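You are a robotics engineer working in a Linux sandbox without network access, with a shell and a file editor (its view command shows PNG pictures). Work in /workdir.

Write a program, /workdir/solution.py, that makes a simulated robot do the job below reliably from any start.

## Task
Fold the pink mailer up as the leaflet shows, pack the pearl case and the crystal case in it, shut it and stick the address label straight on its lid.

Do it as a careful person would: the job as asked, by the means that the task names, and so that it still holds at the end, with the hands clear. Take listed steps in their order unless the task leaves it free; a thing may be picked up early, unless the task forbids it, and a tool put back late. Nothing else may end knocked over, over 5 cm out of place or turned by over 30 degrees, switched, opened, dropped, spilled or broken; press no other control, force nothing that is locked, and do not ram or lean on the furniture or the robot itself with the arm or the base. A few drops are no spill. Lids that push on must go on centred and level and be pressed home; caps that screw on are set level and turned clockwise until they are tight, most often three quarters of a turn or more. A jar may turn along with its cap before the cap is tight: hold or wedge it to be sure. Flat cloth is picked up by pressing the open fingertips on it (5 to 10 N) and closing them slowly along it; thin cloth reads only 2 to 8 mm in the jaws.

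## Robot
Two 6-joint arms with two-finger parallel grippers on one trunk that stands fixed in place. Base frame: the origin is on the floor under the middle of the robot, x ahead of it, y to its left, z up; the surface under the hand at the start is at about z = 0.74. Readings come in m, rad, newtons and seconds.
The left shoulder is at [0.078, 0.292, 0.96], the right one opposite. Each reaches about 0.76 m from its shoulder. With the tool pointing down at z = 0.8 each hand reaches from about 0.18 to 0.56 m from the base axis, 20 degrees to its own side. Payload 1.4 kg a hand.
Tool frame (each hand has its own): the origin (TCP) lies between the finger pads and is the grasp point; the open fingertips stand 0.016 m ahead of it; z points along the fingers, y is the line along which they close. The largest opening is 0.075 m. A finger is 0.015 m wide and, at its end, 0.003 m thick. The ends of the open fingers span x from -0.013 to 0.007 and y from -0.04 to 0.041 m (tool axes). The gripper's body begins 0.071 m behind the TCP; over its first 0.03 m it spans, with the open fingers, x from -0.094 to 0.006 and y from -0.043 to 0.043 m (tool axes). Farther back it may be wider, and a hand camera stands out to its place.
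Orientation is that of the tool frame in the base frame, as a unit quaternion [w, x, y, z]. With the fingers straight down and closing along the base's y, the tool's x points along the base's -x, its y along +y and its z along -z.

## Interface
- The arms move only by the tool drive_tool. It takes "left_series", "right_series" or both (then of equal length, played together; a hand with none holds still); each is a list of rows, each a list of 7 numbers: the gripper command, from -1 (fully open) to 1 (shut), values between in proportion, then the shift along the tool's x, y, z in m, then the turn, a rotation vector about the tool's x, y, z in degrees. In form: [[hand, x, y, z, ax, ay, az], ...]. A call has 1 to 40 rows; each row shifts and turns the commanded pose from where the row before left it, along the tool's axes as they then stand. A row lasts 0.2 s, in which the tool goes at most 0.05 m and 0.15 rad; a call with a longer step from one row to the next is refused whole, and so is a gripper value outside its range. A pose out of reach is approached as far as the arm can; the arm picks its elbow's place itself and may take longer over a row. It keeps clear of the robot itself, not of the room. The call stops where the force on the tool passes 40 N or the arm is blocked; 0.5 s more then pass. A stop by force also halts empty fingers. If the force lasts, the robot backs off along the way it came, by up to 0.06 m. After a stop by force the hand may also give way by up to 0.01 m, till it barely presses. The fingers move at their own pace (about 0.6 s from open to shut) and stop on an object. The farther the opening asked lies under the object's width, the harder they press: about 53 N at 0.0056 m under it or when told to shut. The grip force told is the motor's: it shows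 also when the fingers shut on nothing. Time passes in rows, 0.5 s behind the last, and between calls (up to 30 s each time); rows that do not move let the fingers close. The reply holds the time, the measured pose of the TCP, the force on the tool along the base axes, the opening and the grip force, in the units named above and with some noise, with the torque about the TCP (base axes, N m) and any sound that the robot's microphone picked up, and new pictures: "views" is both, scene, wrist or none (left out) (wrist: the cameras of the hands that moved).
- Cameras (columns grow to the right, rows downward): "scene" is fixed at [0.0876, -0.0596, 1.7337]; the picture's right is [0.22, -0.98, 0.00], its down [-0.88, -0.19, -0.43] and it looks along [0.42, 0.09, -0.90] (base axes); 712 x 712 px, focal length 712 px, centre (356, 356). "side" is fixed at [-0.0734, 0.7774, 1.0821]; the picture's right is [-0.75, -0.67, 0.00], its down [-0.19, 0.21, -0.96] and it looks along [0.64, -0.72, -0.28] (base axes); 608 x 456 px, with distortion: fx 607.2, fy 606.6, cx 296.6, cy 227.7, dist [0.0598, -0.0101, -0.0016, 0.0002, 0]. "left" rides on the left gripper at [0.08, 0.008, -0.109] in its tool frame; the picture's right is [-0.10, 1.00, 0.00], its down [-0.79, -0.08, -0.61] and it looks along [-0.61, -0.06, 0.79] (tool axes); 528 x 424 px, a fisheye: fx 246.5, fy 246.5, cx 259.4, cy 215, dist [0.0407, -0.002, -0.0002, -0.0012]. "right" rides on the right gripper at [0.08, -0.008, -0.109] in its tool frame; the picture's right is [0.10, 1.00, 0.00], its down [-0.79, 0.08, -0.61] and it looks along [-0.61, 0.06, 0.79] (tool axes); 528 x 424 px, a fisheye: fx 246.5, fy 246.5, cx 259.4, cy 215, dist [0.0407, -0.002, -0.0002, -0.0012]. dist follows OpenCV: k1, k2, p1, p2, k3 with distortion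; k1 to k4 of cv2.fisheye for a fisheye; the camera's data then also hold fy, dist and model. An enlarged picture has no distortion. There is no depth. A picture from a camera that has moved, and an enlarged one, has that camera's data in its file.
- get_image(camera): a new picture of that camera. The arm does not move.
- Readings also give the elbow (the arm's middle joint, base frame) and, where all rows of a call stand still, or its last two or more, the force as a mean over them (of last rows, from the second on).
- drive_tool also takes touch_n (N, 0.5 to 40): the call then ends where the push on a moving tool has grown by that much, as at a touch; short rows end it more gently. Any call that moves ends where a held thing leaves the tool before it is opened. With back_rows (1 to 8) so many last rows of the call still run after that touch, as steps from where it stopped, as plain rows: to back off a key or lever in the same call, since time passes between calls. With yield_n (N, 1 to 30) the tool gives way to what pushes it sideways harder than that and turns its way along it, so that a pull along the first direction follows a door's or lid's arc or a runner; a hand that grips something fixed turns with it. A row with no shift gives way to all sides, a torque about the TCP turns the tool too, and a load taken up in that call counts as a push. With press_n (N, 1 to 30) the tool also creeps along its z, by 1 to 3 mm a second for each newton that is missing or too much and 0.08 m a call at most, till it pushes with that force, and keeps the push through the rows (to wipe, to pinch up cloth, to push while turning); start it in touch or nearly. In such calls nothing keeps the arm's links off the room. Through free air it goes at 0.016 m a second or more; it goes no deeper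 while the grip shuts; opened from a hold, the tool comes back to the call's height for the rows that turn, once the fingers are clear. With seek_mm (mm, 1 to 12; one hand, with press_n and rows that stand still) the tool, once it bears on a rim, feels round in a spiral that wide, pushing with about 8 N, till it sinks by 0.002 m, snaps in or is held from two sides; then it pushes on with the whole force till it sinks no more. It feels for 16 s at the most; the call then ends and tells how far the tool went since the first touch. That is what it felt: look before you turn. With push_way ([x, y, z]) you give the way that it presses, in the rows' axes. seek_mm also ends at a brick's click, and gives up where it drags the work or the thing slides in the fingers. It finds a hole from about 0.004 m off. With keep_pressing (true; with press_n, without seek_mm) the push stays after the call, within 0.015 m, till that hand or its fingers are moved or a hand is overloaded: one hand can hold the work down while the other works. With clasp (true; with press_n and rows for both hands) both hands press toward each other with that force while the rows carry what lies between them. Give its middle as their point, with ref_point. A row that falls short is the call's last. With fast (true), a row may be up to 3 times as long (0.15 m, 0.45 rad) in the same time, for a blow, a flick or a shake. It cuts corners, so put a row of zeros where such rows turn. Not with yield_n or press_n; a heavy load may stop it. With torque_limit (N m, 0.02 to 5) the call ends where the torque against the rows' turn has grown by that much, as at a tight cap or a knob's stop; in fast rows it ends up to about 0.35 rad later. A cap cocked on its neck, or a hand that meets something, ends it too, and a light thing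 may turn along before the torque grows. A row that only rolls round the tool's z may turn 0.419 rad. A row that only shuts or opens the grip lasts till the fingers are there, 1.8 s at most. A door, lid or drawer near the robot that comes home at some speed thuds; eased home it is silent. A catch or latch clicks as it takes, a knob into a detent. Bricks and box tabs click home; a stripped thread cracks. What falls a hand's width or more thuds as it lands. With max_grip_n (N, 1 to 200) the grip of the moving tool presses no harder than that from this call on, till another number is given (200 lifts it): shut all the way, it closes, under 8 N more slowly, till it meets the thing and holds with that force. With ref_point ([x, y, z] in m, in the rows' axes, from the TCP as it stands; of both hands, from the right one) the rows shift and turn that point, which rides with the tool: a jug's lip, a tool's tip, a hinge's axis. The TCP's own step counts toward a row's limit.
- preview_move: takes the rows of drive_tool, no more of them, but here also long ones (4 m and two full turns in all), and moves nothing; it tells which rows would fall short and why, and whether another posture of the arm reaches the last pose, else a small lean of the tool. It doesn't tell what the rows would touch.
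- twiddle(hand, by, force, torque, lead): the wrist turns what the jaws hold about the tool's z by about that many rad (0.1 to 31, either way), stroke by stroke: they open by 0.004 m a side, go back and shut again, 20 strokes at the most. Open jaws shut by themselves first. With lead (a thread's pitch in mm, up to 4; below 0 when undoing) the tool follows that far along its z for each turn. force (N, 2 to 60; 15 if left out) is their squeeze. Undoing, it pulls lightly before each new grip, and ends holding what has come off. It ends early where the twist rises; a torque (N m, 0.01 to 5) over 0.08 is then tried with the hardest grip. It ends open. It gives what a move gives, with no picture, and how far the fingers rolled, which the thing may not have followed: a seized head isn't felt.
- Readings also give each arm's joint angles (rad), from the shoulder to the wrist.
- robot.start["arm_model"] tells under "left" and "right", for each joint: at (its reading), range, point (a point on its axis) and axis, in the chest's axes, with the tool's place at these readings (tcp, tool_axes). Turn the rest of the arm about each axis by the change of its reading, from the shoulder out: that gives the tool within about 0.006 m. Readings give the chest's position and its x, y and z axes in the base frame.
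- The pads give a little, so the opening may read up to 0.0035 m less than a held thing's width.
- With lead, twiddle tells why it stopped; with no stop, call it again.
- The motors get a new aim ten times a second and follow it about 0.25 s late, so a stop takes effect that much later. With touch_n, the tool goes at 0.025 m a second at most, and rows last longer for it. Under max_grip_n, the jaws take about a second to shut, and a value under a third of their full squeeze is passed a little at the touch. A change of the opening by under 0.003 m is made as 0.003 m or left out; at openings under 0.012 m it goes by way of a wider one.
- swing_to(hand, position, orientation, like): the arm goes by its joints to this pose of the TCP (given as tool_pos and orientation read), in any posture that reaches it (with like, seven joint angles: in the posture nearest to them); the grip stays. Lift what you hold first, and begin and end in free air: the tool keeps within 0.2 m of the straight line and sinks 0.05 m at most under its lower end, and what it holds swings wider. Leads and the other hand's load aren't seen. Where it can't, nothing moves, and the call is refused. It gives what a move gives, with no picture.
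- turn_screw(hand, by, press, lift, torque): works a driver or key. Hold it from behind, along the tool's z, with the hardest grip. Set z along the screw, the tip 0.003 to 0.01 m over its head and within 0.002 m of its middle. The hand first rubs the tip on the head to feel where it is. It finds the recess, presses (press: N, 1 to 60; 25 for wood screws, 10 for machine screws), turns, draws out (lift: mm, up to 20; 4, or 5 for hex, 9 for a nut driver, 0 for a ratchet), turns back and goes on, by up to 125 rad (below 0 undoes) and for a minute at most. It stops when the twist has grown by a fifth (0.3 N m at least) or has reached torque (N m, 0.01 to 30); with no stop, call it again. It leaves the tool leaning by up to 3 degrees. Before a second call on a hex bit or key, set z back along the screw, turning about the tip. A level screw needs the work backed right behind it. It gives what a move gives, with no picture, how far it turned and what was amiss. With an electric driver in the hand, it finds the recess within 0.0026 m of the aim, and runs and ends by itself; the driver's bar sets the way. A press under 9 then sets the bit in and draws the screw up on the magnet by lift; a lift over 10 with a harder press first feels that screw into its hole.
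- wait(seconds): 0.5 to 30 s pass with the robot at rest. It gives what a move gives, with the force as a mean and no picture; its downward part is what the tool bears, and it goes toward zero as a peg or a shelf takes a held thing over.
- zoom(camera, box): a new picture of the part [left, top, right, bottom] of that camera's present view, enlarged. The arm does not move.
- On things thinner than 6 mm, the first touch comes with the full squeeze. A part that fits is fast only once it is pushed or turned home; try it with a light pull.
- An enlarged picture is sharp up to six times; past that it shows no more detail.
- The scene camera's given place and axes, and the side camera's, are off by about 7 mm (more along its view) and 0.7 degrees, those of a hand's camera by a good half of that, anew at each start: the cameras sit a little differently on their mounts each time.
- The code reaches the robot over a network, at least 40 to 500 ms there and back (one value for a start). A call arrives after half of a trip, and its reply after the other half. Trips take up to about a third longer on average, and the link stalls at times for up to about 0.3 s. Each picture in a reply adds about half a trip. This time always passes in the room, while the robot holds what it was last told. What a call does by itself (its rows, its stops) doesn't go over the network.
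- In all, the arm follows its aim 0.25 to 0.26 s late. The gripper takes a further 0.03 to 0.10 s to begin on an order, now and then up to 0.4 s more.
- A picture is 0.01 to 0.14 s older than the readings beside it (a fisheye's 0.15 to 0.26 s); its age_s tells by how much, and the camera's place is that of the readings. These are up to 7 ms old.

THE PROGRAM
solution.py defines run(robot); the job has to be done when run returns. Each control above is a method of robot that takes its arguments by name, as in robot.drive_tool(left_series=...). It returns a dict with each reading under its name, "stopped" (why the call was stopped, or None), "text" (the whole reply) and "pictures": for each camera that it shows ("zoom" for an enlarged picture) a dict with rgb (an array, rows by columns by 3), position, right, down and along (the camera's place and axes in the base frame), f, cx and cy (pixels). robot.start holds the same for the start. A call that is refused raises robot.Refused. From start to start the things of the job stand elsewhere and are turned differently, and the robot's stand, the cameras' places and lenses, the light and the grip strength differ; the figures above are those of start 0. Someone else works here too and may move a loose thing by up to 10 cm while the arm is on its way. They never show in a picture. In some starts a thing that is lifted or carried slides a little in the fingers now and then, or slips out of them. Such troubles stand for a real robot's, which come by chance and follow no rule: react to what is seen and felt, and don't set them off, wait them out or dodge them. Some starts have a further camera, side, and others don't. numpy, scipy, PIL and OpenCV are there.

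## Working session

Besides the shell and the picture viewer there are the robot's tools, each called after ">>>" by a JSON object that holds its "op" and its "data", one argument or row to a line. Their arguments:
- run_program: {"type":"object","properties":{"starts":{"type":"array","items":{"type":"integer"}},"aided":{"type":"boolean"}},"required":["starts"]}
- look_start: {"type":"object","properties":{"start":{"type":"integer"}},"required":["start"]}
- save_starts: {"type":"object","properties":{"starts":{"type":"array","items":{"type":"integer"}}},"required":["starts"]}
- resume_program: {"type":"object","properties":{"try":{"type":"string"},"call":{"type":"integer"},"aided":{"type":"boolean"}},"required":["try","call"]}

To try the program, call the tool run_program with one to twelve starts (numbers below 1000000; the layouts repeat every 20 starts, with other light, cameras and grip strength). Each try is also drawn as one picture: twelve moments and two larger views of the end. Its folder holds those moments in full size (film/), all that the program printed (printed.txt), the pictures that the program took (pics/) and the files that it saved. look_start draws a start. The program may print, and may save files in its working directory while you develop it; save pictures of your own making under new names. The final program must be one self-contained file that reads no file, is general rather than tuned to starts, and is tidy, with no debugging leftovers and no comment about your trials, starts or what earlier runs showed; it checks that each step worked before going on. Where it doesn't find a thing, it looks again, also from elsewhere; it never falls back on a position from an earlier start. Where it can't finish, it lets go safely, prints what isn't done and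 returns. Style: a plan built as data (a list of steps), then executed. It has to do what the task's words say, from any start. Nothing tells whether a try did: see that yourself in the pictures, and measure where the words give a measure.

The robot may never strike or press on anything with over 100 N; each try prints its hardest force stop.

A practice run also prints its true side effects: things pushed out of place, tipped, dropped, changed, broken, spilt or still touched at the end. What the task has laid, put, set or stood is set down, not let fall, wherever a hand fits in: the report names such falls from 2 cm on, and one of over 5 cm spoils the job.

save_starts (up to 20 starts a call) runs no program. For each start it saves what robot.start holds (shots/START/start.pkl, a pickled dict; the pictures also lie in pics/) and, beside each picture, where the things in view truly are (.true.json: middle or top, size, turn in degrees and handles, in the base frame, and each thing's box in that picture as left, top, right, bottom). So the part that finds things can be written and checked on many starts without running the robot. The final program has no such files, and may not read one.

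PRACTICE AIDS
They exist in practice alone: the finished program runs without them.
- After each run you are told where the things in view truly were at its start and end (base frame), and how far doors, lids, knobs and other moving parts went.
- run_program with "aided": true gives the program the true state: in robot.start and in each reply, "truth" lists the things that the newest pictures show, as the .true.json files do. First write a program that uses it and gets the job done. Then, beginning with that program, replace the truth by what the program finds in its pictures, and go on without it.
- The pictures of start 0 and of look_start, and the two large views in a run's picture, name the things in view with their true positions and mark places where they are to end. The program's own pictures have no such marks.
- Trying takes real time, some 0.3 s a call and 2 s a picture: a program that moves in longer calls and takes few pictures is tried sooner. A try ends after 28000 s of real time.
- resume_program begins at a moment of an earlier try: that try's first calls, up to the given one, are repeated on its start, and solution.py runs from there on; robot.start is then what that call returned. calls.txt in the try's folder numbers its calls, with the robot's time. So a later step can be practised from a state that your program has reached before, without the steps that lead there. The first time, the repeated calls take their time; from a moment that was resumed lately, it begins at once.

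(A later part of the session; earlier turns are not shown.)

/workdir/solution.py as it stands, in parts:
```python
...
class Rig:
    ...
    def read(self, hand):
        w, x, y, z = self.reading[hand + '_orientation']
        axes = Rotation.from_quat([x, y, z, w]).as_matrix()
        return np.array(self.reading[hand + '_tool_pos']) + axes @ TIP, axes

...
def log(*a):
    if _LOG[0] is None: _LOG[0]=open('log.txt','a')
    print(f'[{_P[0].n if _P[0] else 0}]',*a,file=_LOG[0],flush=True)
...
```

```bash
cd /workdir/dev; cat y_dev.py x_lock.py n_cases.py; grep -n "log" [a-s]_*.py
```

```text
# ================================================================ dev harness
import pickle, os, traceback, sys, base64, zlib, time
np.set_printoptions(precision=4,suppress=True,linewidth=220)
_LOG=[None]; _P=[None]; DRY=globals().get('DRY'); VERB=[1]
def log(*a):
    if _LOG[0] is None: _LOG[0]=open('log.txt','a')
    print(f'[{_P[0].n if _P[0] else 0}]',*a,file=_LOG[0],flush=True)
def pname(n): return n.replace('pink mailer ','').replace(' wall top',' top').replace(' wall','').replace('lid wing','wing').replace(' flap','').replace('pink ','')
class Proxy:
    def __init__(s,r,n=0): s.r=r; s.n=n; s.start=r.start; s.Refused=r.Refused; s.T={}; s.seen={}; s.eat(r.start)
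    def eat(s,rep):
        for t in rep.get('truth',[]): s.T[pname(t['name'])]=t; s.seen[pname(t['name'])]=s.n
    def __getattr__(s,k):
        f=getattr(s.r,k)
        def g(**kw):
            s.n+=1; rep=f(**kw); s.eat(rep)
            extra=[l for l in rep['text'].split('\n') if l and not l.startswith(('left_','right_','time','chest','left joints','right joints','stops so far'))]
            if k=='drive_tool' and (extra or rep['stopped']): log('  !!',str(extra)[:200])
            return rep
        return g
def short(n): return ''.join(w[0] for w in n.split()) if n!='tuck' else 'tk'
def tpose(n): t=_P[0].T[n]; return np.array([*t['centre'][:2],t['yaw']],float)
def tang(since): return {n:t['now'] for n,t in _P[0].T.items() if 'now' in t and _P[0].seen[n]>=since}
def fa(A): return ' '.join(f'{short(n)}={a:.0f}' for n,a in sorted(A.items()) if abs(a)>1.5)
def both(job,tag=''):
    if 'mailer' not in job.poses: return
    o,a=placed(job.poses['mailer']); m=_P[0].T.get('mailer'); out=[]; f=lambda v,n=0:','.join(f'{x:.{n}f}' for x in v)
    for h in [h for h in job.busy if job.busy[h]]:
        p,R=job.rig.where(h); out.append(f"{h[0].upper()} {f(a.T@(p-o)*1000)} e {f(a.T@(p-job.rig.aim[h].tip)*1000)} F {f(a.T@job.rig.force(h),1)} g{job.rig.gap(h)*1000:.0f}")
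    ap=apart(job.rig.arms,{h:job.rig.aim[h][:3] for h in HANDS})
    log('    .',tag,' | '.join(out),f'apart {ap*1000:.0f}' if ap<0.03 else '','|',m and f"box {f(a.T@(np.array(m['centre'])-o)*1000)} {wrap(m['yaw']-job.poses['mailer'][2]):.0f} t{m['tilt']}",fa({n:a for n,a in tang(_P[0].n-1).items() if abs(a-SHOWN.get(n,0))>1.5 and not SHOWN.update({n:a})}))
_go=Job.go; SHOWN={}
def go_(s,h,aims,**k):
    try: _go(s,h,aims,**k)
    finally: both(s,h[0])
Job.go=go_
_see=Rig.see
def see_(s,name,*a,**k):
    v=_see(s,name,*a,**k)
    if v: v.call=_P[0].n; v.name=name
    return v
Rig.see=see_
def meta(v): return {k:x for k,x in v.__dict__.items() if k in('position','axes','focal','centre','model','dist','size','call','name')}
def record(kind,job,views,**more):
    A=tang(min([v.call for v in views]+[_P[0].n]))
    pickle.dump(dict(kind=kind,views=[meta(v) for v in views],pose=job.poses['mailer'],angles=dict(job.angles),tangles=A,truth={n:t for n,t in _P[0].T.items() if 'now' not in t},busy=list(job.busy),step=STEP[0],**more),open('looks.pkl','ab')); return A
def terr(n,p,per=360):
    n={'label':'address label'}.get(n,n)
    if n not in _P[0].T or p is None: return '?'
    e=p-tpose(n); return f'{e[0]*1000:.0f},{e[1]*1000:.0f},{wrap(e[2],per):.1f}'
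def log_look(s,views,bent,pose,A,q):
    T=record('look',s,views,bent=bent); d=pose-s.poses['mailer']
    log('  look',f'{pose[0]*1000:.0f},{pose[1]*1000:.0f},{pose[2]:.0f} d{d[0]*1000:.0f},{d[1]*1000:.0f},{d[2]:.0f} e{terr("mailer",pose)} q{q:.2f}',' '.join(f"{short(n)}={A[n]:.0f}"+(f"/{T[n]:.0f}" if abs(A[n]-T.get(n,A[n]))>2.5 else '') for n in A if n in bent or abs(A[n]-T.get(n,A[n]))>4 or abs(A[n]-s.angles[n])>6))
def log_glance(s,h,name,view,shift,q):
    record('glance',s,[view],name=name,at=s.poses[name],tip=s.rig.aim[h].tip)
    log('  g'+h[0].upper(),','.join(f'{x:.1f}' for x in placed(s.poses[name])[1].T@shift*1000),f'q{q:.2f}')
def log_locate(s,views,name,pose,q):
    record('locate',s,views,name=name); log('  at',name[:5],f'n{len(views)} e{terr(name,pose,360 if name=="label" else 180)} q{q:.2f}')
def log_case(s,views,name,fit):
    record('case',s,views,name=name,at=fit[0]); o,a=placed(s.poses['mailer']); p=a.T@(placed(fit[0])[0]-o)*1000
    log('  in',name[:5],f'{p[0]:.0f},{p[1]:.0f},{wrap(fit[0][2]-s.poses["mailer"][2],180):.1f} e{terr(name,fit[0],180)} q{fit[1]:.2f}')
def log_way(h,room,best):
    if room.min()<min(0.002,room[0]-0.002,room[-1]-0.002): log('  note way',h[0],f'{room.min()*1000:.0f} at {room.argmin()}/{len(room)} ends {room[0]*1000:.0f} {room[-1]*1000:.0f} b{best}')
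def dump(job,i):
    r=job.rig.robot; job.rig.robot=None
    d=job.__dict__|{'pinch':job.pinch and tuple(job.pinch),'busy':{h:tuple(a) for h,a in job.busy.items()},'room':job.room and {k:(tuple(v) if k=='feeder' else (v*1000).clip(-120,120).round().astype(np.int8)) for k,v in job.room.__dict__.items()},'rig':job.rig.__dict__|{'barred':0,'arms':{h:a.__dict__ for h,a in job.rig.arms.items()},'aim':{h:tuple(a) for h,a in job.rig.aim.items()},'lenses':{k:{a:b for a,b in v.__dict__.items() if a!='colours'}|{'rgb':None} for k,v in job.rig.lenses.items()}}}
    pickle.dump((d,i,r.n,r.T),open(f'ck_{i:02d}.pkl','wb')); job.rig.robot=r
def make(cls,d): o=cls.__new__(cls); o.__dict__.update(d); return o
def restore(d,robot):
    job=make(Job,{'seat':None,'seen':d['angles'],'locked':{h for h in HANDS if d['angles'][h+' top']==89.7}}|d);  job.kept=d.get('kept','left' if d['busy'] else None); job.pinch=job.pinch and Pinch(*job.pinch); job.rig=make(Rig,d['rig']|{'barred':{h:[] for h in HANDS}}); job.rig.arms={h:make(Arm,{'shoulder':a['foot']}|a) for h,a in d['rig']['arms'].items()}; job.rig.robot=robot
    job.rig.aim={h:Aim(*a) for h,a in job.rig.aim.items()}; job.busy={h:Aim(*a) for h,a in job.busy.items()}; job.rig.lenses={k:make(View,v) for k,v in job.rig.lenses.items()}
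    job.room=d['room'] and make(Room,{k:(Block(*v) if k=='feeder' else v/1000.) for k,v in d['room'].items()}); return job
STEP=[0]
def run(robot):
    first=0
    if RESUME:
        d,first,n,T=pickle.loads(zlib.decompress(base64.b64decode(RESUME))); _P[0]=robot=Proxy(robot,n); robot.seen=dict.fromkeys(T,0)|robot.seen; robot.T=T|robot.T; job=restore(d,robot)
    else:
        _P[0]=robot=Proxy(robot); job=Job(robot)
    try:
        for i,(name,fn,*args) in enumerate(PLAN):
            if i<first: continue
            if i>=STOP: break
            STEP[0]=i; log('=== step',i,name,f'cpu {time.process_time():.0f} mb {__import__("resource").getrusage(0).ru_maxrss//1024}'); ok=not attempt(job,fn,*args)
            if not ok: log('GIVEN UP'); attempt(job,let_go); return
            dump(job,i+1)
        log('END OK')
    except Exception:
        t=traceback.format_exc().split('\n'); log('Traceback',' < '.join(l.strip()[18:].split(', ',1)[-1] for l in t[::-1] if l.startswith('  File'))[:190],t[-2])

_both=both
def both(job,tag=''):
    A=tang(0); s='left' if STEP[0]==13 else 'right'
    if STEP[0] not in (13,14) or A.get(s+' outer',0)<80: return _both(job,tag)
    o,a=placed(job.poses['mailer']); m=_P[0].T['mailer']; f=lambda v,n=0:','.join(f'{x:.{n}f}' for x in v)
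    p,R=job.rig.where(s)
    log('   .',f"{f(a.T@(p-o)*1000,1)} e {f(a.T@(p-job.rig.aim[s].tip)*1000,1)} r {f(np.degrees(a.T@rotvec(R@job.rig.aim[s].axes.T)),1)} F {f(a.T@job.rig.force(s))} g{job.rig.gap(s)*1000:.1f}/{job.rig.reading[s+'_grasp_force']:.0f} box {f(a.T@(np.array(m['centre'])-o)*1000,1)} {wrap(m['yaw']-job.poses['mailer'][2]):.1f}",
        f"o {A[s+' outer']:.1f} t {A[s+' top']:.1f} i {A[s+' inner']:.1f} sum {A[s+' top']+A[s+' inner']:.1f} ears {A[s+' front ear']:.1f} {A[s+' back ear']:.1f} f {A['front']:.1f} b {A['back']:.1f}")


# ---------------------------------------------------------------- the cases

Grip = namedtuple('Grip', 'hand body lean width')
PACKING_LEAN = 35
CARRY = 85      # height at which a case passes over the tray's walls, mm


def grips(name, leans, across_length=False):
    """Ways to hold a case by two sides, with the hand leaning along them."""
    length, width, _ = np.array(CASES[name]) * 1000
    bodies = {0: width, 180: width} | ({90: length, -90: length} if across_length and length < 60 else {})
    return [Grip(hand, body, lean, size) for lean in leans for hand in HANDS for body, size in bodies.items()]


def on_case(grip, height, opened=None, force=0, rows=1):
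    gap = 0 if opened is None else min(grip.width + opened, 75)
    return aim((0, 0, 5 + height), stance(grip.body, grip.lean, grip.body + 180), gap, force=-force * UP, rows=rows)


def take(name, grip, floor=0):
    yield approach(grip.hand, on_case(grip, floor + 70, 22), name)
    yield go(grip.hand, on_case(grip, floor + 18, 22), rest=1, settle=True)
    yield go(grip.hand, on_case(grip, floor, 22), rest=2)
    yield go(grip.hand, on_case(grip, floor), rest=3, max_grip_n=45)
    yield held(grip.hand, name, grip.width)
    yield go(grip.hand, on_case(grip, floor + 20), on_case(grip, CARRY), step=0.02)


def put(name, grip, floor=0):
    yield approach(grip.hand, on_case(grip, CARRY), 'mailer' if floor else None)
    yield go(grip.hand, on_case(grip, floor + 10), step=0.015, rest=1, settle=True)
    yield held(grip.hand, name, grip.width)
    yield go(grip.hand, on_case(grip, floor, rows=2), on_case(grip, floor, force=2), rest=2)
    yield leave(grip.hand, on_case(grip, floor), on_case(grip, floor, 9, rows=4), on_case(grip, floor + 20, 9), on_case(grip, 95, 9), step=0.02)


# ---------------------------------------------------------------- the label

Pinch = namedtuple('Pinch', 'hand side tilt roll')      # the side of the gripper's body, and how the hand leans
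PINCHES = [Pinch(hand, side, *how) for how in ((35, 0), (35, 20), (28, 0), (28, 20), (20, 0), (13, 0), (9, 0), (9, -15))
           for side in (1, -1) for hand in HANDS]
STRIP = 26.7    # the length of the label's end that bends up, mm
PEELING = [(0, 0), (2, 8), (6, 16), (14, 25), (20, 45), (20, 80)]     # the fingers' way once they have it: along, up
LID_TOP = 54.5
LABEL_AT = (20, 2.5)    # where the leaflet shows the label's middle on the lid, mm


def pinching(pinch, tilt):
    """The hand's axes with the label running out of the fingers along y and downward."""
    return pointing(pinch.side * 90, tilt, 180) @ turn(Y, pinch.roll)


def scooping(pinch, angle, ahead=0, over=0, gap=None, rows=1):
    """An aim for the lower fingertip under the label's overhanging end, which it has bent up by this angle."""
    slope, (out, rise, _) = np.radians(pinch.tilt), STRIP * heading(angle)
    widest = min(17 / np.sin(slope), 75)
    height = min(rise, 20) - min(widest * np.sin(slope) - 2.5, 12)
    point = (0, STRIP - out + (rise - height) * np.tan(slope) + ahead - 500 * LABEL[1], 1000 * FEEDER[2] + height + over)
    return aim(point, pinching(pinch, pinch.tilt), widest if gap is None else gap, -Y, rows=rows)


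def peeling(pinch, along, height, gap=0, rows=1):
    """An aim from where the end is pinched. By then it lies along the finger, for edge on it would be jolted off its feeder."""
    return scooping(pinch, 80 - pinch.tilt, 1 + along, height, gap, rows)


def peel(pinch):
    """Scoop up the end that overhangs the feeder, pinch it and draw the label off."""
    def slowly(*aims, rest=2, **options):
        return go(pinch.hand, *aims, step=0.005, rest=rest, **options)

    back = 1 - pinch.tilt / 2
    yield approach(pinch.hand, scooping(pinch, 0, back, 45), 'label')
    yield go(pinch.hand, scooping(pinch, 0, back), rest=1, settle=True)
    yield slowly(scooping(pinch, 0, rows=2))
    yield sticky(pinch.hand)
    yield slowly(*[scooping(pinch, angle, 2 + (angle > 4), rows=2) for angle in np.linspace(4, 80 - pinch.tilt, 9)])
    yield slowly(*[peeling(pinch, 0, 0, gap) for gap in np.arange(0, 1000 * scooping(pinch, 0).gap + 1, 5)[::-1]], rest=4, max_grip_n=30)
    yield held(pinch.hand, 'label', 0)
    yield slowly(*[peeling(pinch, *place) for place in PEELING])


def put_back(pinch):
    down = [peeling(pinch, *place) for place in PEELING[::-1]]
    yield approach(pinch.hand, down[0], None)
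    yield leave(pinch.hand, *down, peeling(pinch, 0, 0, 12, 4), peeling(pinch, -15, 10, 12), peeling(pinch, -15, 50, 12), step=0.005)


def stick(pinch):
    """Lay the label down from its far end on, hold it there with the other hand and slip the fingers out."""
    hand, helper, reach = pinch.hand, OTHER[pinch.hand], 58

    def at(angle, gap=0, back=0, height=0, rows=1):
        end = np.array([LABEL_AT[0], LABEL_AT[1] + 33, LID_TOP])
        return aim(end + turn(X, -angle) @ (-reach * Y) - back * Y + height * UP, pinching(pinch, 50), gap, -Y, rows=rows)

    def pin(height, force=0, rows=1):
        axes = pointing(SIDE[helper] * 90, 30, -SIDE[helper] * 90)
        return aim((LABEL_AT[0], LABEL_AT[1] + 14, LID_TOP + height), axes, force=-force * UP, rows=rows)

    yield approach(hand, at(43, height=45))
    yield go(hand, at(43, height=8), rest=1, settle=True)
    yield go(hand, at(40), step=0.005, rest=2)
    yield go(hand, *[at(a) for a in np.linspace(40, 5, 8)], step=0.005, rest=2)
    yield approach(helper, pin(60))
    yield go(helper, pin(6), rest=1)
    yield go(helper, pin(0), pin(0, 5), step=0.005, rest=2)
    yield go(hand, at(5, 10, rows=3), at(5, 10, 12, 1), at(5, 10, 30, 1), step=0.005, rest=1)
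    yield leave(hand, at(5, 10, 45, 10), at(5, 10, 45, 60), step=0.01)
    yield leave(helper, pin(0), pin(60))


def smooth(hand, middle):
    """Press the label on all along."""
    def at(along, height, force=0, rows=1):
        return aim((middle[0], middle[1] + along, LID_TOP + height), pointing(0), 36, force=-force * UP, rows=rows)

    yield approach(hand, at(30, 60))
    for along in (30, 15, 0, -15, -30):
        yield go(hand, at(along, 8), at(along, 0), at(along, 0, 6, 2), Aim(rows=2), at(along, 0), at(along, 8), step=0.01)
    yield leave(hand, at(-30, 60))
d_cal.py:94:        log('blank', camera, pose, share)
d_cal.py:111:        log('calibration', pose, np.round(misfit * 1000, 1), [len(nails[h]) for h in HANDS], [np.degrees(a.offsets).round(1) for a in rig.arms.values()])
d_cal.py:127:        log('camera', name, count, view.position - position)
f_see.py:24:        self.look = np.stack([np.log(self.light + 12), 4 * self.red, 6 * self.yellow], -1)
g_room.py:65:        bare = cv2.morphologyEx(bare, cv2.MORPH_OPEN, disc(0.005))
g_room.py:69:        top = cv2.morphologyEx((parts == parts[blank > 0][0]).astype(np.uint8), cv2.MORPH_CLOSE, disc(0.045)) > 0
p_job.py:140:        log_way(hand, room[best], best)
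p_job.py:226:        log_glance(self, hand, name, view, shift, share)
p_job.py:260:            log_look(self, views[-6:], bent, found, angles, share)
p_job.py:273:                log_locate(self, views, name, pose, share)
p_job.py:328:            log('  room', here.round(3), '->', goal.round(3), f'rating {rating[np.argmax(rating - far)] * 1000:.0f}')
p_job.py:399:        log('  drag', name, count, 'of', len(route), [(h, t[0].round(2), a[0][:, 0].round(1)) for h, (t, a, _) in poses.items()])
p_job.py:453:                    log('  stow', name, self.poses[name].round(3), grip, goal.round(3))
p_job.py:527:        log('  pack', name, room, grip)
p_job.py:542:            log('  pinch', pinch, rooms[pinch])
p_job.py:559:        log_locate(job, views, 'label', pose, share)
p_job.py:580:    log('  note left on feeder', round(share, 2))
p_job.py:590:    log_case(job, views, 'label', (pose, share))
p_job.py:646:            log('  TROUBLE', trouble)
```

```bash
cd /workdir/dev; cat > fin <<'E'
#!/usr/bin/env python3
"""fin [OUT]: build the final solution without the dev harness and its log calls"""
import sys,glob,os,re
os.chdir('/workdir/dev')
src=''.join(open(f).read() for f in sorted(glob.glob('[a-s]_*.py')))
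src=''.join(l for l in src.splitlines(True) if not re.match(r'\s*log(_\w+)?\(',l))
compile(src,'solution.py','exec'); out=sys.argv[1] if sys.argv[1:] else '/workdir/solution.py'; open(out,'w').write(src); print('final',len(src),src.count('\n'),'lines')
E
chmod +x fin; ./fin /tmp/final.py; ./snap i; ./bld x_lock.py; ./dry 0 | tail -3
```

```text
final 124052 2452 lines
built 132820
0 2:42,2,-90r14 3:39,0,-90r14 4:31,0,-90r14 10:34,0,-90r14 13:38,0,-90r14 P377,1,35,00005r 23:37,0,-90r14 45s ok
```

```bash
cd /workdir/dev; ./bld x_lock.py; tail -3 /workdir/solution.py
```

```text
built 132820

STOP=99
RESUME=None
```

>>> {"op": "run_program", "data": {
  "starts": [80,81,82,83,84,85,86,87,88,89],
  "aided": true
}}

```text
start 80: the program ran to its end; ended at 1329 s after 633 calls; force stops 0; side effects: none; picture: runs/122_start80/film.png
truly, at the start (base frame, m): pink mailer middle [0.447, 0.032, 0.741], turned -81.0 degrees; pearl case middle [0.569, 0.256, 0.748], turned 124.0 degrees; pink mailer inside top [0.451, 0.033, 0.742], turned -81.0 degrees; crystal case middle [0.394, 0.397, 0.748], turned -64.0 degrees; address label middle [0.505, -0.27, 0.815], turned -115.0 degrees; pink mailer right front ear middle [0.386, -0.09, 0.741], turned to -0.0 degrees (shut 90.0, open 0.0); pink mailer left inner wall middle [0.42, 0.209, 0.741], turned to 0.0 degrees (shut 90.0, open 0.0); pink mailer left wall top middle [0.424, 0.18, 0.741], turned to 0.0 degrees (shut 90.0, open 0.0); pink mailer front wall middle [0.368, 0.02, 0.741], turned to 0.0 degrees (shut 90.0, open 0.0); pink mailer left outer wall middle [0.429, 0.15, 0.741], turned to -0.0 degrees (shut 90.0, open 0.0); pink mailer left front ear middle [0.353, 0.131, 0.741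], turned to -0.0 degrees (shut 90.0, open 0.0); pink mailer right outer wall middle [0.465, -0.086, 0.741], turned to -0.0 degrees (shut 90.0, open 0.0); pink mailer right wall top middle [0.469, -0.116, 0.741], turned to 0.0 degrees (shut 90.0, open 0.0); pink mailer right inner wall middle [0.474, -0.145, 0.741], turned to 0.0 degrees (shut 90.0, open 0.0); pink mailer left back ear middle [0.507, 0.154, 0.741], turned to 0.0 degrees (shut 90.0, open 0.0); pink mailer right back ear middle [0.541, -0.067, 0.741], turned to 0.0 degrees (shut 90.0, open 0.0)
truly, at the end (base frame, m): pink mailer middle [0.356, -0.001, 0.741], turned -91.0 degrees; pink mailer inside top [0.36, -0.002, 0.742], turned -91.0 degrees; address label middle [0.357, -0.022, 0.795], turned -88.0 degrees; pink mailer left wall top middle [0.356, 0.088, 0.796], turned to 90.0 degrees (shut 90.0, open 0.0); pink mailer right wall top middle [0.355, -0.091, 0.796], turned to 83.3 degrees (shut 90.0, open 0.0); label feeder middle [0.545, -0.288, 0.777], turned -115.0 degrees; pink mailer left outer wall middle [0.356, 0.091, 0.769], turned to 89.5 degrees (shut 90.0, open 0.0); pink mailer left front ear middle [0.327, 0.088, 0.767], turned to 90.0 degrees (shut 90.0, open 0.0); pink mailer right outer wall middle [0.355, -0.094, 0.769], turned to 89.5 degrees (shut 90.0, open 0.0); pink mailer left lid wing middle [0.356, 0.081, 0.774], turned to 90.2 degrees (shut 90.0, open 0.0); pink mailer left inner wall middle [0.356, 0.085, 0.769], turned to 89.2 degrees (shut 90.0, open 0.0); pink mailer right lid wing middle [0.355, -0.084, 0.774], turned to 89.6 degrees (shut 90.0, open 0.0); pink mailer right inner wall middle [0.355, -0.088, 0.77], turned to 95.9 degrees (shut 90.0, open 0.0);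 pink mailer right front ear middle [0.325, -0.091, 0.767], turned to 89.5 degrees (shut 90.0, open 0.0); pink mailer lid middle [0.356, -0.001, 0.794], turned to 91.3 degrees (shut 90.0, open 0.0); pink mailer front wall middle [0.303, -0.001, 0.768], turned to 89.3 degrees (shut 90.0, open 0.0)
truly, parts that move: pink mailer right front ear turns from 90 (shut) to 0 (open) degrees: -0 at the start, -21.3 to 158.8 on the way, 89.5 at the end; pink mailer left inner wall turns from 90 (shut) to 0 (open) degrees: 0 at the start, 0 to 134.9 on the way, 89.2 at the end; pink mailer left wall top turns from 90 (shut) to 0 (open) degrees: 0 at the start, -0.6 to 91.4 on the way, 90 at the end; pink mailer front wall turns from 90 (shut) to 0 (open) degrees: 0 at the start, 0 to 145 on the way, 89.3 at the end; pink mailer left outer wall turns from 90 (shut) to 0 (open) degrees: -0 at the start, -0.2 to 90.5 on the way, 89.5 at the end; pink mailer left front ear turns from 90 (shut) to 0 (open) degrees: -0 at the start, -21.3 to 160.2 on the way, 90 at the end; pink mailer right outer wall turns from 90 (shut) to 0 (open) degrees: -0 at the start, -0.2 to 90.6 on the way, 89.5 at the end; pink mailer right wall top turns from 90 (shut) to 0 (open) degrees: 0 at the start, -1.9 to 85.2 on the way, 83.3 at the end

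start 81: the program ran to its end; ended at 1645 s after 713 calls; force stops 1, the hardest at 40 N; side effects: none; picture: runs/122_start81/film.png
truly, at the start (base frame, m): pink mailer middle [0.361, -0.129, 0.741], turned -109.0 degrees; pearl case middle [0.492, 0.115, 0.748], turned -180.0 degrees; pink mailer inside top [0.365, -0.13, 0.742], turned -109.0 degrees; crystal case middle [0.619, 0.053, 0.748], turned -18.0 degrees; address label middle [0.53, -0.431, 0.815], turned -93.0 degrees; pink mailer right outer wall middle [0.322, -0.242, 0.741], turned to -0.0 degrees (shut 90.0, open 0.0); pink mailer right wall top middle [0.312, -0.27, 0.741], turned to 0.0 degrees (shut 90.0, open 0.0); pink mailer right inner wall middle [0.302, -0.298, 0.741], turned to 0.0 degrees (shut 90.0, open 0.0); pink mailer right front ear middle [0.25, -0.209, 0.741], turned to -0.0 degrees (shut 90.0, open 0.0); pink mailer right back ear middle [0.398, -0.26, 0.741], turned to 0.0 degrees (shut 90.0, open 0.0); pink mailer front wall middle [0.286, -0.103, 0.741], turned to 0.0 degrees (shut 90.0, open 0.0); pink mailer back wall middle [0.436, -0.155, 0.741], turned to -0.0 degrees (shut 90.0, open 0.0); pink mailer right lid wing middle [0.477, -0.278, 0.741], turned to 0.0 degrees (shut 90.0, open 0.0); pink mailer lid middle [0.51, -0.181, 0.741], turned to -0.0 degrees (shut 90.0, open 0.0); pink mailer left outer wall middle [0.4, -0.016, 0.741], turned to -0.0 degrees (shut 90.0, open 0.0); pink mailer left front ear middle [0.324, 0.002, 0.741], turned to -0.0 degrees (shut 90.0, open 0.0)
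truly, at the end (base frame, m): pink mailer middle [0.323, 0.002, 0.741], turned -90.0 degrees; pink mailer inside top [0.327, 0.002, 0.742], turned -90.0 degrees; address label middle [0.326, -0.016, 0.795], turned -90.0 degrees; pink mailer left wall top middle [0.322, 0.091, 0.796], turned to 93.4 degrees (shut 90.0, open 0.0); pink mailer right wall top middle [0.324, -0.088, 0.796], turned to 83.7 degrees (shut 90.0, open 0.0); pink mailer left outer wall middle [0.322, 0.094, 0.769], turned to 89.5 degrees (shut 90.0, open 0.0); pink mailer left lid wing middle [0.322, 0.084, 0.774], turned to 89.8 degrees (shut 90.0, open 0.0); pink mailer left inner wall middle [0.322, 0.088, 0.769], turned to 85.9 degrees (shut 90.0, open 0.0); pink mailer left front ear middle [0.292, 0.091, 0.767], turned to 89.5 degrees (shut 90.0, open 0.0); pink mailer left back ear middle [0.351, 0.091, 0.766], turned to 89.5 degrees (shut 90.0, open 0.0); pink mailer right outer wall middle [0.324, -0.091, 0.769], turned to 89.5 degrees (shut 90.0, open 0.0); pink mailer right lid wing middle [0.324, -0.081, 0.774], turned to 90.2 degrees (shut 90.0, open 0.0); pink mailer right inner wall middle [0.324, -0.085, 0.77], turned to 95.5 degrees (shut 90.0, open 0.0); pink mailer lid middle [0.323, 0.002, 0.794], turned to 91.2 degrees (shut 90.0, open 0.0); label feeder middle [0.573, -0.433, 0.777], turned -93.0 degrees; pink mailer front wall middle [0.27, 0.001, 0.768], turned to 89.2 degrees (shut 90.0, open 0.0)
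truly, parts that move: pink mailer right outer wall turns from 90 (shut) to 0 (open) degrees: -0 at the start, -0.2 to 90.6 on the way, 89.5 at the end; pink mailer right wall top turns from 90 (shut) to 0 (open) degrees: 0 at the start, -0.2 to 85.6 on the way, 83.7 at the end; pink mailer right inner wall turns from 90 (shut) to 0 (open) degrees: 0 at the start, 0 to 134.2 on the way, 95.5 at the end; pink mailer right front ear turns from 90 (shut) to 0 (open) degrees: -0 at the start, -16.8 to 159.9 on the way, 89.5 at the end; pink mailer right back ear turns from 90 (shut) to 0 (open) degrees: 0 at the start, 0 to 157.7 on the way, 89.5 at the end; pink mailer front wall turns from 90 (shut) to 0 (open) degrees: 0 at the start, 0 to 143.5 on the way, 89.2 at the end; pink mailer back wall turns from 90 (shut) to 0 (open) degrees: -0 at the start, -0.1 to 91.4 on the way, 91.3 at the end; pink mailer right lid wing turns from 90 (shut) to 0 (open) degrees: 0 at the start, -0.1 to 152.4 on the way, 90.2 at the end

start 82: the program ran to its end; ended at 1488 s after 742 calls; force stops 1, the hardest at 40 N; side effects: none; picture: runs/122_start82/film.png
truly, at the start (base frame, m): pink mailer middle [0.278, -0.149, 0.741], turned -158.0 degrees; pearl case middle [0.35, 0.066, 0.748], turned -157.0 degrees; pink mailer inside top [0.279, -0.153, 0.742], turned -158.0 degrees; crystal case middle [0.565, 0.102, 0.748], turned -16.0 degrees; address label middle [0.141, -0.522, 0.815], turned -166.0 degrees; pink mailer front wall middle [0.248, -0.076, 0.741], turned to 0.0 degrees (shut 90.0, open 0.0); pink mailer left front ear middle [0.352, -0.034, 0.741], turned to -0.0 degrees (shut 90.0, open 0.0); pink mailer left outer wall middle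 [0.388, -0.104, 0.741], turned to -0.0 degrees (shut 90.0, open 0.0); pink mailer right front ear middle [0.145, -0.119, 0.741], turned to -0.0 degrees (shut 90.0, open 0.0); pink mailer left wall top middle [0.416, -0.092, 0.741], turned to 0.0 degrees (shut 90.0, open 0.0); pink mailer left inner wall middle [0.444, -0.081, 0.741], turned to 0.0 degrees (shut 90.0, open 0.0); pink mailer right lid wing middle [0.243, -0.334, 0.741], turned to 0.0 degrees (shut 90.0, open 0.0); pink mailer lid middle [0.337, -0.295, 0.741], turned to -0.0 degrees (shut 90.0, open 0.0); pink mailer back wall middle [0.308, -0.223, 0.741], turned to -0.0 degrees (shut 90.0, open 0.0); pink mailer right back ear middle [0.204, -0.263, 0.741], turned to 0.0 degrees (shut 90.0, open 0.0); pink mailer right outer wall middle [0.167, -0.194, 0.741], turned to -0.0 degrees (shut 90.0, open 0.0)
truly, at the end (base frame, m): pink mailer middle [0.367, 0.0, 0.741], turned -86.0 degrees; pink mailer inside top [0.371, 0.0, 0.742], turned -86.0 degrees; address label middle [0.37, -0.022, 0.795], turned -86.0 degrees; pink mailer left wall top middle [0.361, 0.089, 0.796], turned to 86.1 degrees (shut 90.0, open 0.0); pink mailer right wall top middle [0.373, -0.089, 0.796], turned to 82.8 degrees (shut 90.0, open 0.0); pink mailer left outer wall middle [0.36, 0.092, 0.769], turned to 89.5 degrees (shut 90.0, open 0.0); pink mailer left front ear middle [0.331, 0.087, 0.767], turned to 89.5 degrees (shut 90.0, open 0.0); pink mailer right outer wall middle [0.373, -0.092, 0.769], turned to 89.5 degrees (shut 90.0, open 0.0); pink mailer left lid wing middle [0.361, 0.083, 0.774], turned to 89.0 degrees (shut 90.0, open 0.0); pink mailer left inner wall middle [0.361, 0.086, 0.769], turned to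 93.1 degrees (shut 90.0, open 0.0); pink mailer right lid wing middle [0.372, -0.082, 0.774], turned to 89.8 degrees (shut 90.0, open 0.0); pink mailer right inner wall middle [0.372, -0.086, 0.77], turned to 96.3 degrees (shut 90.0, open 0.0); pink mailer right back ear middle [0.402, -0.087, 0.766], turned to 89.5 degrees (shut 90.0, open 0.0); pink mailer right front ear middle [0.343, -0.091, 0.767], turned to 89.5 degrees (shut 90.0, open 0.0); leaflet middle [0.64, -0.322, 0.873], turned -130.0 degrees; pink mailer lid middle [0.367, 0.0, 0.794], turned to 91.1 degrees (shut 90.0, open 0.0)
truly, parts that move: pink mailer front wall turns from 90 (shut) to 0 (open) degrees: 0 at the start, 0 to 142.4 on the way, 89.1 at the end; pink mailer left front ear turns from 90 (shut) to 0 (open) degrees: -0 at the start, -13.2 to 161.1 on the way, 89.5 at the end; pink mailer left outer wall turns from 90 (shut) to 0 (open) degrees: -0 at the start, -0.6 to 90.5 on the way, 89.5 at the end; pink mailer right front ear turns from 90 (shut) to 0 (open) degrees: -0 at the start, -13.2 to 161.4 on the way, 89.5 at the end; pink mailer left wall top turns from 90 (shut) to 0 (open) degrees: 0 at the start, -1.9 to 87.5 on the way, 86.1 at the end; pink mailer left inner wall turns from 90 (shut) to 0 (open) degrees: 0 at the start, 0 to 139.6 on the way, 93.1 at the end; pink mailer right lid wing turns from 90 (shut) to 0 (open) degrees: 0 at the start, 0 to 151.9 on the way, 89.8 at the end; pink mailer lid turns from 90 (shut) to 0 (open) degrees: -0 at the start, -23.7 to 91.5 on the way, 91.1 at the end

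start 83: the program ran to its end; ended at 1988 s after 956 calls; force stops 0; side effects: none; picture: runs/122_start83/film.png
truly, at the start (base frame, m): pink mailer middle [0.367, 0.02, 0.741], turned 134.0 degrees; pearl case middle [0.463, 0.297, 0.748], turned 81.0 degrees; pink mailer inside top [0.364, 0.017, 0.742], turned 134.0 degrees; crystal case middle [0.331, 0.356, 0.748], turned 149.0 degrees; address label middle [0.522, -0.228, 0.815], turned -98.0 degrees; pink mailer right front ear middle [0.345, 0.154, 0.741], turned to -0.0 degrees (shut 90.0, open 0.0); pink mailer right inner wall middle [0.242, 0.148, 0.741], turned to 0.0 degrees (shut 90.0, open 0.0); pink mailer right wall top middle [0.263, 0.127, 0.741], turned to 0.0 degrees (shut 90.0, open 0.0); pink mailer right outer wall middle [0.284, 0.105, 0.741], turned to -0.0 degrees (shut 90.0, open 0.0); pink mailer front wall middle [0.424, 0.075, 0.741], turned to 0.0 degrees (shut 90.0, open 0.0); pink mailer right back ear middle [0.233, 0.046, 0.741], turned to 0.0 degrees (shut 90.0, open 0.0); pink mailer back wall middle [0.31, -0.036, 0.741], turned to -0.0 degrees (shut 90.0, open 0.0); pink mailer left lid wing middle [0.324, -0.164, 0.741], turned to 0.0 degrees (shut 90.0, open 0.0); pink mailer right lid wing middle [0.182, -0.018, 0.741], turned to 0.0 degrees (shut 90.0, open 0.0); pink mailer left front ear middle [0.501, -0.006, 0.741], turned to -0.0 degrees (shut 90.0, open 0.0); pink mailer tuck flap middle [0.2, -0.142, 0.741], turned to -0.0 degrees (shut 90.0, open 0.0)
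truly, at the end (base frame, m): pink mailer middle [0.371, -0.002, 0.741], turned -82.0 degrees; pink mailer inside top [0.375, -0.001, 0.742], turned -82.0 degrees; address label middle [0.377, -0.02, 0.795], turned -82.0 degrees; pink mailer right wall top middle [0.383, -0.09, 0.796], turned to 82.9 degrees (shut 90.0, open 0.0); pink mailer left wall top middle [0.359, 0.087, 0.796], turned to 83.8 degrees (shut 90.0, open 0.0); pink mailer right outer wall middle [0.384, -0.093, 0.769], turned to 89.5 degrees (shut 90.0, open 0.0); pink mailer right lid wing middle [0.382, -0.083, 0.774], turned to 90.4 degrees (shut 90.0, open 0.0); pink mailer right inner wall middle [0.383, -0.087, 0.77], turned to 96.3 degrees (shut 90.0, open 0.0); pink mailer right front ear middle [0.354, -0.094, 0.767], turned to 89.5 degrees (shut 90.0, open 0.0); label feeder middle [0.564, -0.234, 0.777], turned -98.0 degrees; pink mailer left outer wall middle [0.358, 0.09, 0.769], turned to 89.5 degrees (shut 90.0, open 0.0); pink mailer left front ear middle [0.329, 0.083, 0.767], turned to 89.5 degrees (shut 90.0, open 0.0); pink mailer left lid wing middle [0.36, 0.08, 0.774], turned to 89.7 degrees (shut 90.0, open 0.0); pink mailer left inner wall middle [0.359, 0.083, 0.77], turned to 95.4 degrees (shut 90.0, open 0.0); pink mailer lid middle [0.371, -0.002, 0.794], turned to 91.3 degrees (shut 90.0, open 0.0); pink mailer back wall middle [0.422, 0.005, 0.769], turned to 91.1 degrees (shut 90.0, open 0.0)
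truly, parts that move: pink mailer right front ear turns from 90 (shut) to 0 (open) degrees: -0 at the start, -20 to 162.4 on the way, 89.5 at the end; pink mailer right inner wall turns from 90 (shut) to 0 (open) degrees: 0 at the start, 0 to 138.3 on the way, 96.3 at the end; pink mailer right wall top turns from 90 (shut) to 0 (open) degrees: 0 at the start, -1.8 to 85.7 on the way, 82.9 at the end; pink mailer right outer wall turns from 90 (shut) to 0 (open) degrees: -0 at the start, -0.1 to 90.5 on the way, 89.5 at the end; pink mailer front wall turns from 90 (shut) to 0 (open) degrees: 0 at the start, 0 to 144.7 on the way, 89.3 at the end; pink mailer right back ear turns from 90 (shut) to 0 (open) degrees: 0 at the start, 0 to 157.9 on the way, 89.5 at the end; pink mailer back wall turns from 90 (shut) to 0 (open) degrees: -0 at the start, -0.1 to 91.4 on the way, 91.1 at the end; pink mailer left lid wing turns from 90 (shut) to 0 (open) degrees: 0 at the start, 0 to 152 on the way, 89.7 at the end

start 84: the program ran to its end; ended at 1545 s after 785 calls; force stops 0; side effects: none; picture: runs/122_start84/film.png
truly, at the start (base frame, m): pink mailer middle [0.337, 0.062, 0.741], turned -176.0 degrees; pearl case middle [0.447, 0.237, 0.748], turned -33.0 degrees; pink mailer inside top [0.338, 0.058, 0.742], turned -176.0 degrees; crystal case middle [0.293, 0.25, 0.748], turned -67.0 degrees; address label middle [0.241, -0.32, 0.815], turned -83.0 degrees; pink mailer right lid wing middle [0.247, -0.104, 0.741], turned to 0.0 degrees (shut 90.0, open 0.0); pink mailer right back ear middle [0.232, -0.024, 0.741], turned to 0.0 degrees (shut 90.0, open 0.0); pink mailer lid middle [0.349, -0.095, 0.741], turned to -0.0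 degrees (shut 90.0, open 0.0); pink mailer back wall middle [0.343, -0.017, 0.741], turned to -0.0 degrees (shut 90.0, open 0.0); pink mailer right outer wall middle [0.218, 0.054, 0.741], turned to -0.0 degrees (shut 90.0, open 0.0); pink mailer tuck flap middle [0.354, -0.17, 0.741], turned to -0.0 degrees (shut 90.0, open 0.0); pink mailer right wall top middle [0.188, 0.051, 0.741], turned to 0.0 degrees (shut 90.0, open 0.0); pink mailer front wall middle [0.332, 0.141, 0.741], turned to 0.0 degrees (shut 90.0, open 0.0); pink mailer right inner wall middle [0.159, 0.049, 0.741], turned to 0.0 degrees (shut 90.0, open 0.0); pink mailer right front ear middle [0.22, 0.132, 0.741], turned to -0.0 degrees (shut 90.0, open 0.0); pink mailer left lid wing middle [0.451, -0.089, 0.741], turned to 0.0 degrees (shut 90.0, open 0.0)
truly, at the end (base frame, m): pink mailer middle [0.368, 0.002, 0.741], turned -88.0 degrees; pink mailer inside top [0.372, 0.002, 0.742], turned -88.0 degrees; address label middle [0.373, -0.019, 0.795], turned -87.0 degrees; label feeder middle [0.284, -0.315, 0.777], turned -83.0 degrees; pink mailer right wall top middle [0.372, -0.088, 0.796], turned to 83.0 degrees (shut 90.0, open 0.0); pink mailer left wall top middle [0.365, 0.091, 0.796], turned to 81.8 degrees (shut 90.0, open 0.0); pink mailer right outer wall middle [0.372, -0.091, 0.769], turned to 89.5 degrees (shut 90.0, open 0.0); pink mailer right lid wing middle [0.372, -0.08, 0.774], turned to 90.1 degrees (shut 90.0, open 0.0); pink mailer right inner wall middle [0.372, -0.084, 0.77], turned to 96.2 degrees (shut 90.0, open 0.0); pink mailer left front ear middle [0.335, 0.09, 0.767], turned to 89.5 degrees (shut 90.0, open 0.0); pink mailer left outer wall middle [0.365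, 0.094, 0.769], turned to 89.5 degrees (shut 90.0, open 0.0); pink mailer left lid wing middle [0.365, 0.084, 0.774], turned to 88.9 degrees (shut 90.0, open 0.0); pink mailer left inner wall middle [0.365, 0.088, 0.77], turned to 97.4 degrees (shut 90.0, open 0.0); pink mailer lid middle [0.369, 0.002, 0.794], turned to 91.2 degrees (shut 90.0, open 0.0); pink mailer back wall middle [0.42, 0.004, 0.769], turned to 91.3 degrees (shut 90.0, open 0.0); pink mailer front wall middle [0.316, -0.001, 0.768], turned to 89.2 degrees (shut 90.0, open 0.0)
truly, parts that move: pink mailer right lid wing turns from 90 (shut) to 0 (open) degrees: 0 at the start, 0 to 152.3 on the way, 90.1 at the end; pink mailer right back ear turns from 90 (shut) to 0 (open) degrees: 0 at the start, 0 to 159 on the way, 89.5 at the end; pink mailer lid turns from 90 (shut) to 0 (open) degrees: -0 at the start, -27.6 to 91.4 on the way, 91.2 at the end; pink mailer back wall turns from 90 (shut) to 0 (open) degrees: -0 at the start, -0.2 to 91.4 on the way, 91.3 at the end; pink mailer right outer wall turns from 90 (shut) to 0 (open) degrees: -0 at the start, -0.1 to 90.6 on the way, 89.5 at the end; pink mailer tuck flap turns from 90 (shut) to 0 (open) degrees: -0 at the start, -0 to 118.5 on the way, 88.3 at the end; pink mailer right wall top turns from 90 (shut) to 0 (open) degrees: 0 at the start, -2 to 85.2 on the way, 83 at the end; pink mailer front wall turns from 90 (shut) to 0 (open) degrees: 0 at the start, 0 to 144.3 on the way, 89.2 at the end

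start 85: the program ran to its end; ended at 1684 s after 748 calls; force stops 0; side effects: none; picture: runs/122_start85/film.png
truly, at the start (base frame, m): pink mailer middle [0.309, 0.01, 0.741], turned -111.0 degrees; pearl case middle [0.498, 0.19, 0.748], turned -151.0 degrees; pink mailer inside top [0.312, 0.009, 0.742], turned -111.0 degrees; crystal case middle [0.366, 0.316, 0.748], turned 56.0 degrees; address label middle [0.394, -0.329, 0.815], turned -105.0 degrees; pink mailer left inner wall middle [0.373, 0.178, 0.741], turned to 0.0 degrees (shut 90.0, open 0.0); pink mailer left wall top middle [0.362, 0.15, 0.741], turned to 0.0 degrees (shut 90.0, open 0.0); pink mailer left outer wall middle [0.351, 0.122, 0.741], turned to -0.0 degrees (shut 90.0, open 0.0); pink mailer left front ear middle [0.276, 0.142, 0.741], turned to -0.0 degrees (shut 90.0, open 0.0); pink mailer right back ear middle [0.342, -0.122, 0.741], turned to 0.0 degrees (shut 90.0, open 0.0); pink mailer left back ear middle [0.421, 0.087, 0.741], turned to 0.0 degrees (shut 90.0, open 0.0); pink mailer right outer wall middle [0.266, -0.102, 0.741], turned to -0.0 degrees (shut 90.0, open 0.0); pink mailer right wall top middle [0.255, -0.13, 0.741], turned to 0.0 degrees (shut 90.0, open 0.0); pink mailer right inner wall middle [0.245, -0.157, 0.741], turned to 0.0 degrees (shut 90.0, open 0.0); pink mailer back wall middle [0.383, -0.018, 0.741], turned to -0.0 degrees (shut 90.0, open 0.0); pink mailer right lid wing middle [0.421, -0.142, 0.741], turned to 0.0 degrees (shut 90.0, open 0.0)
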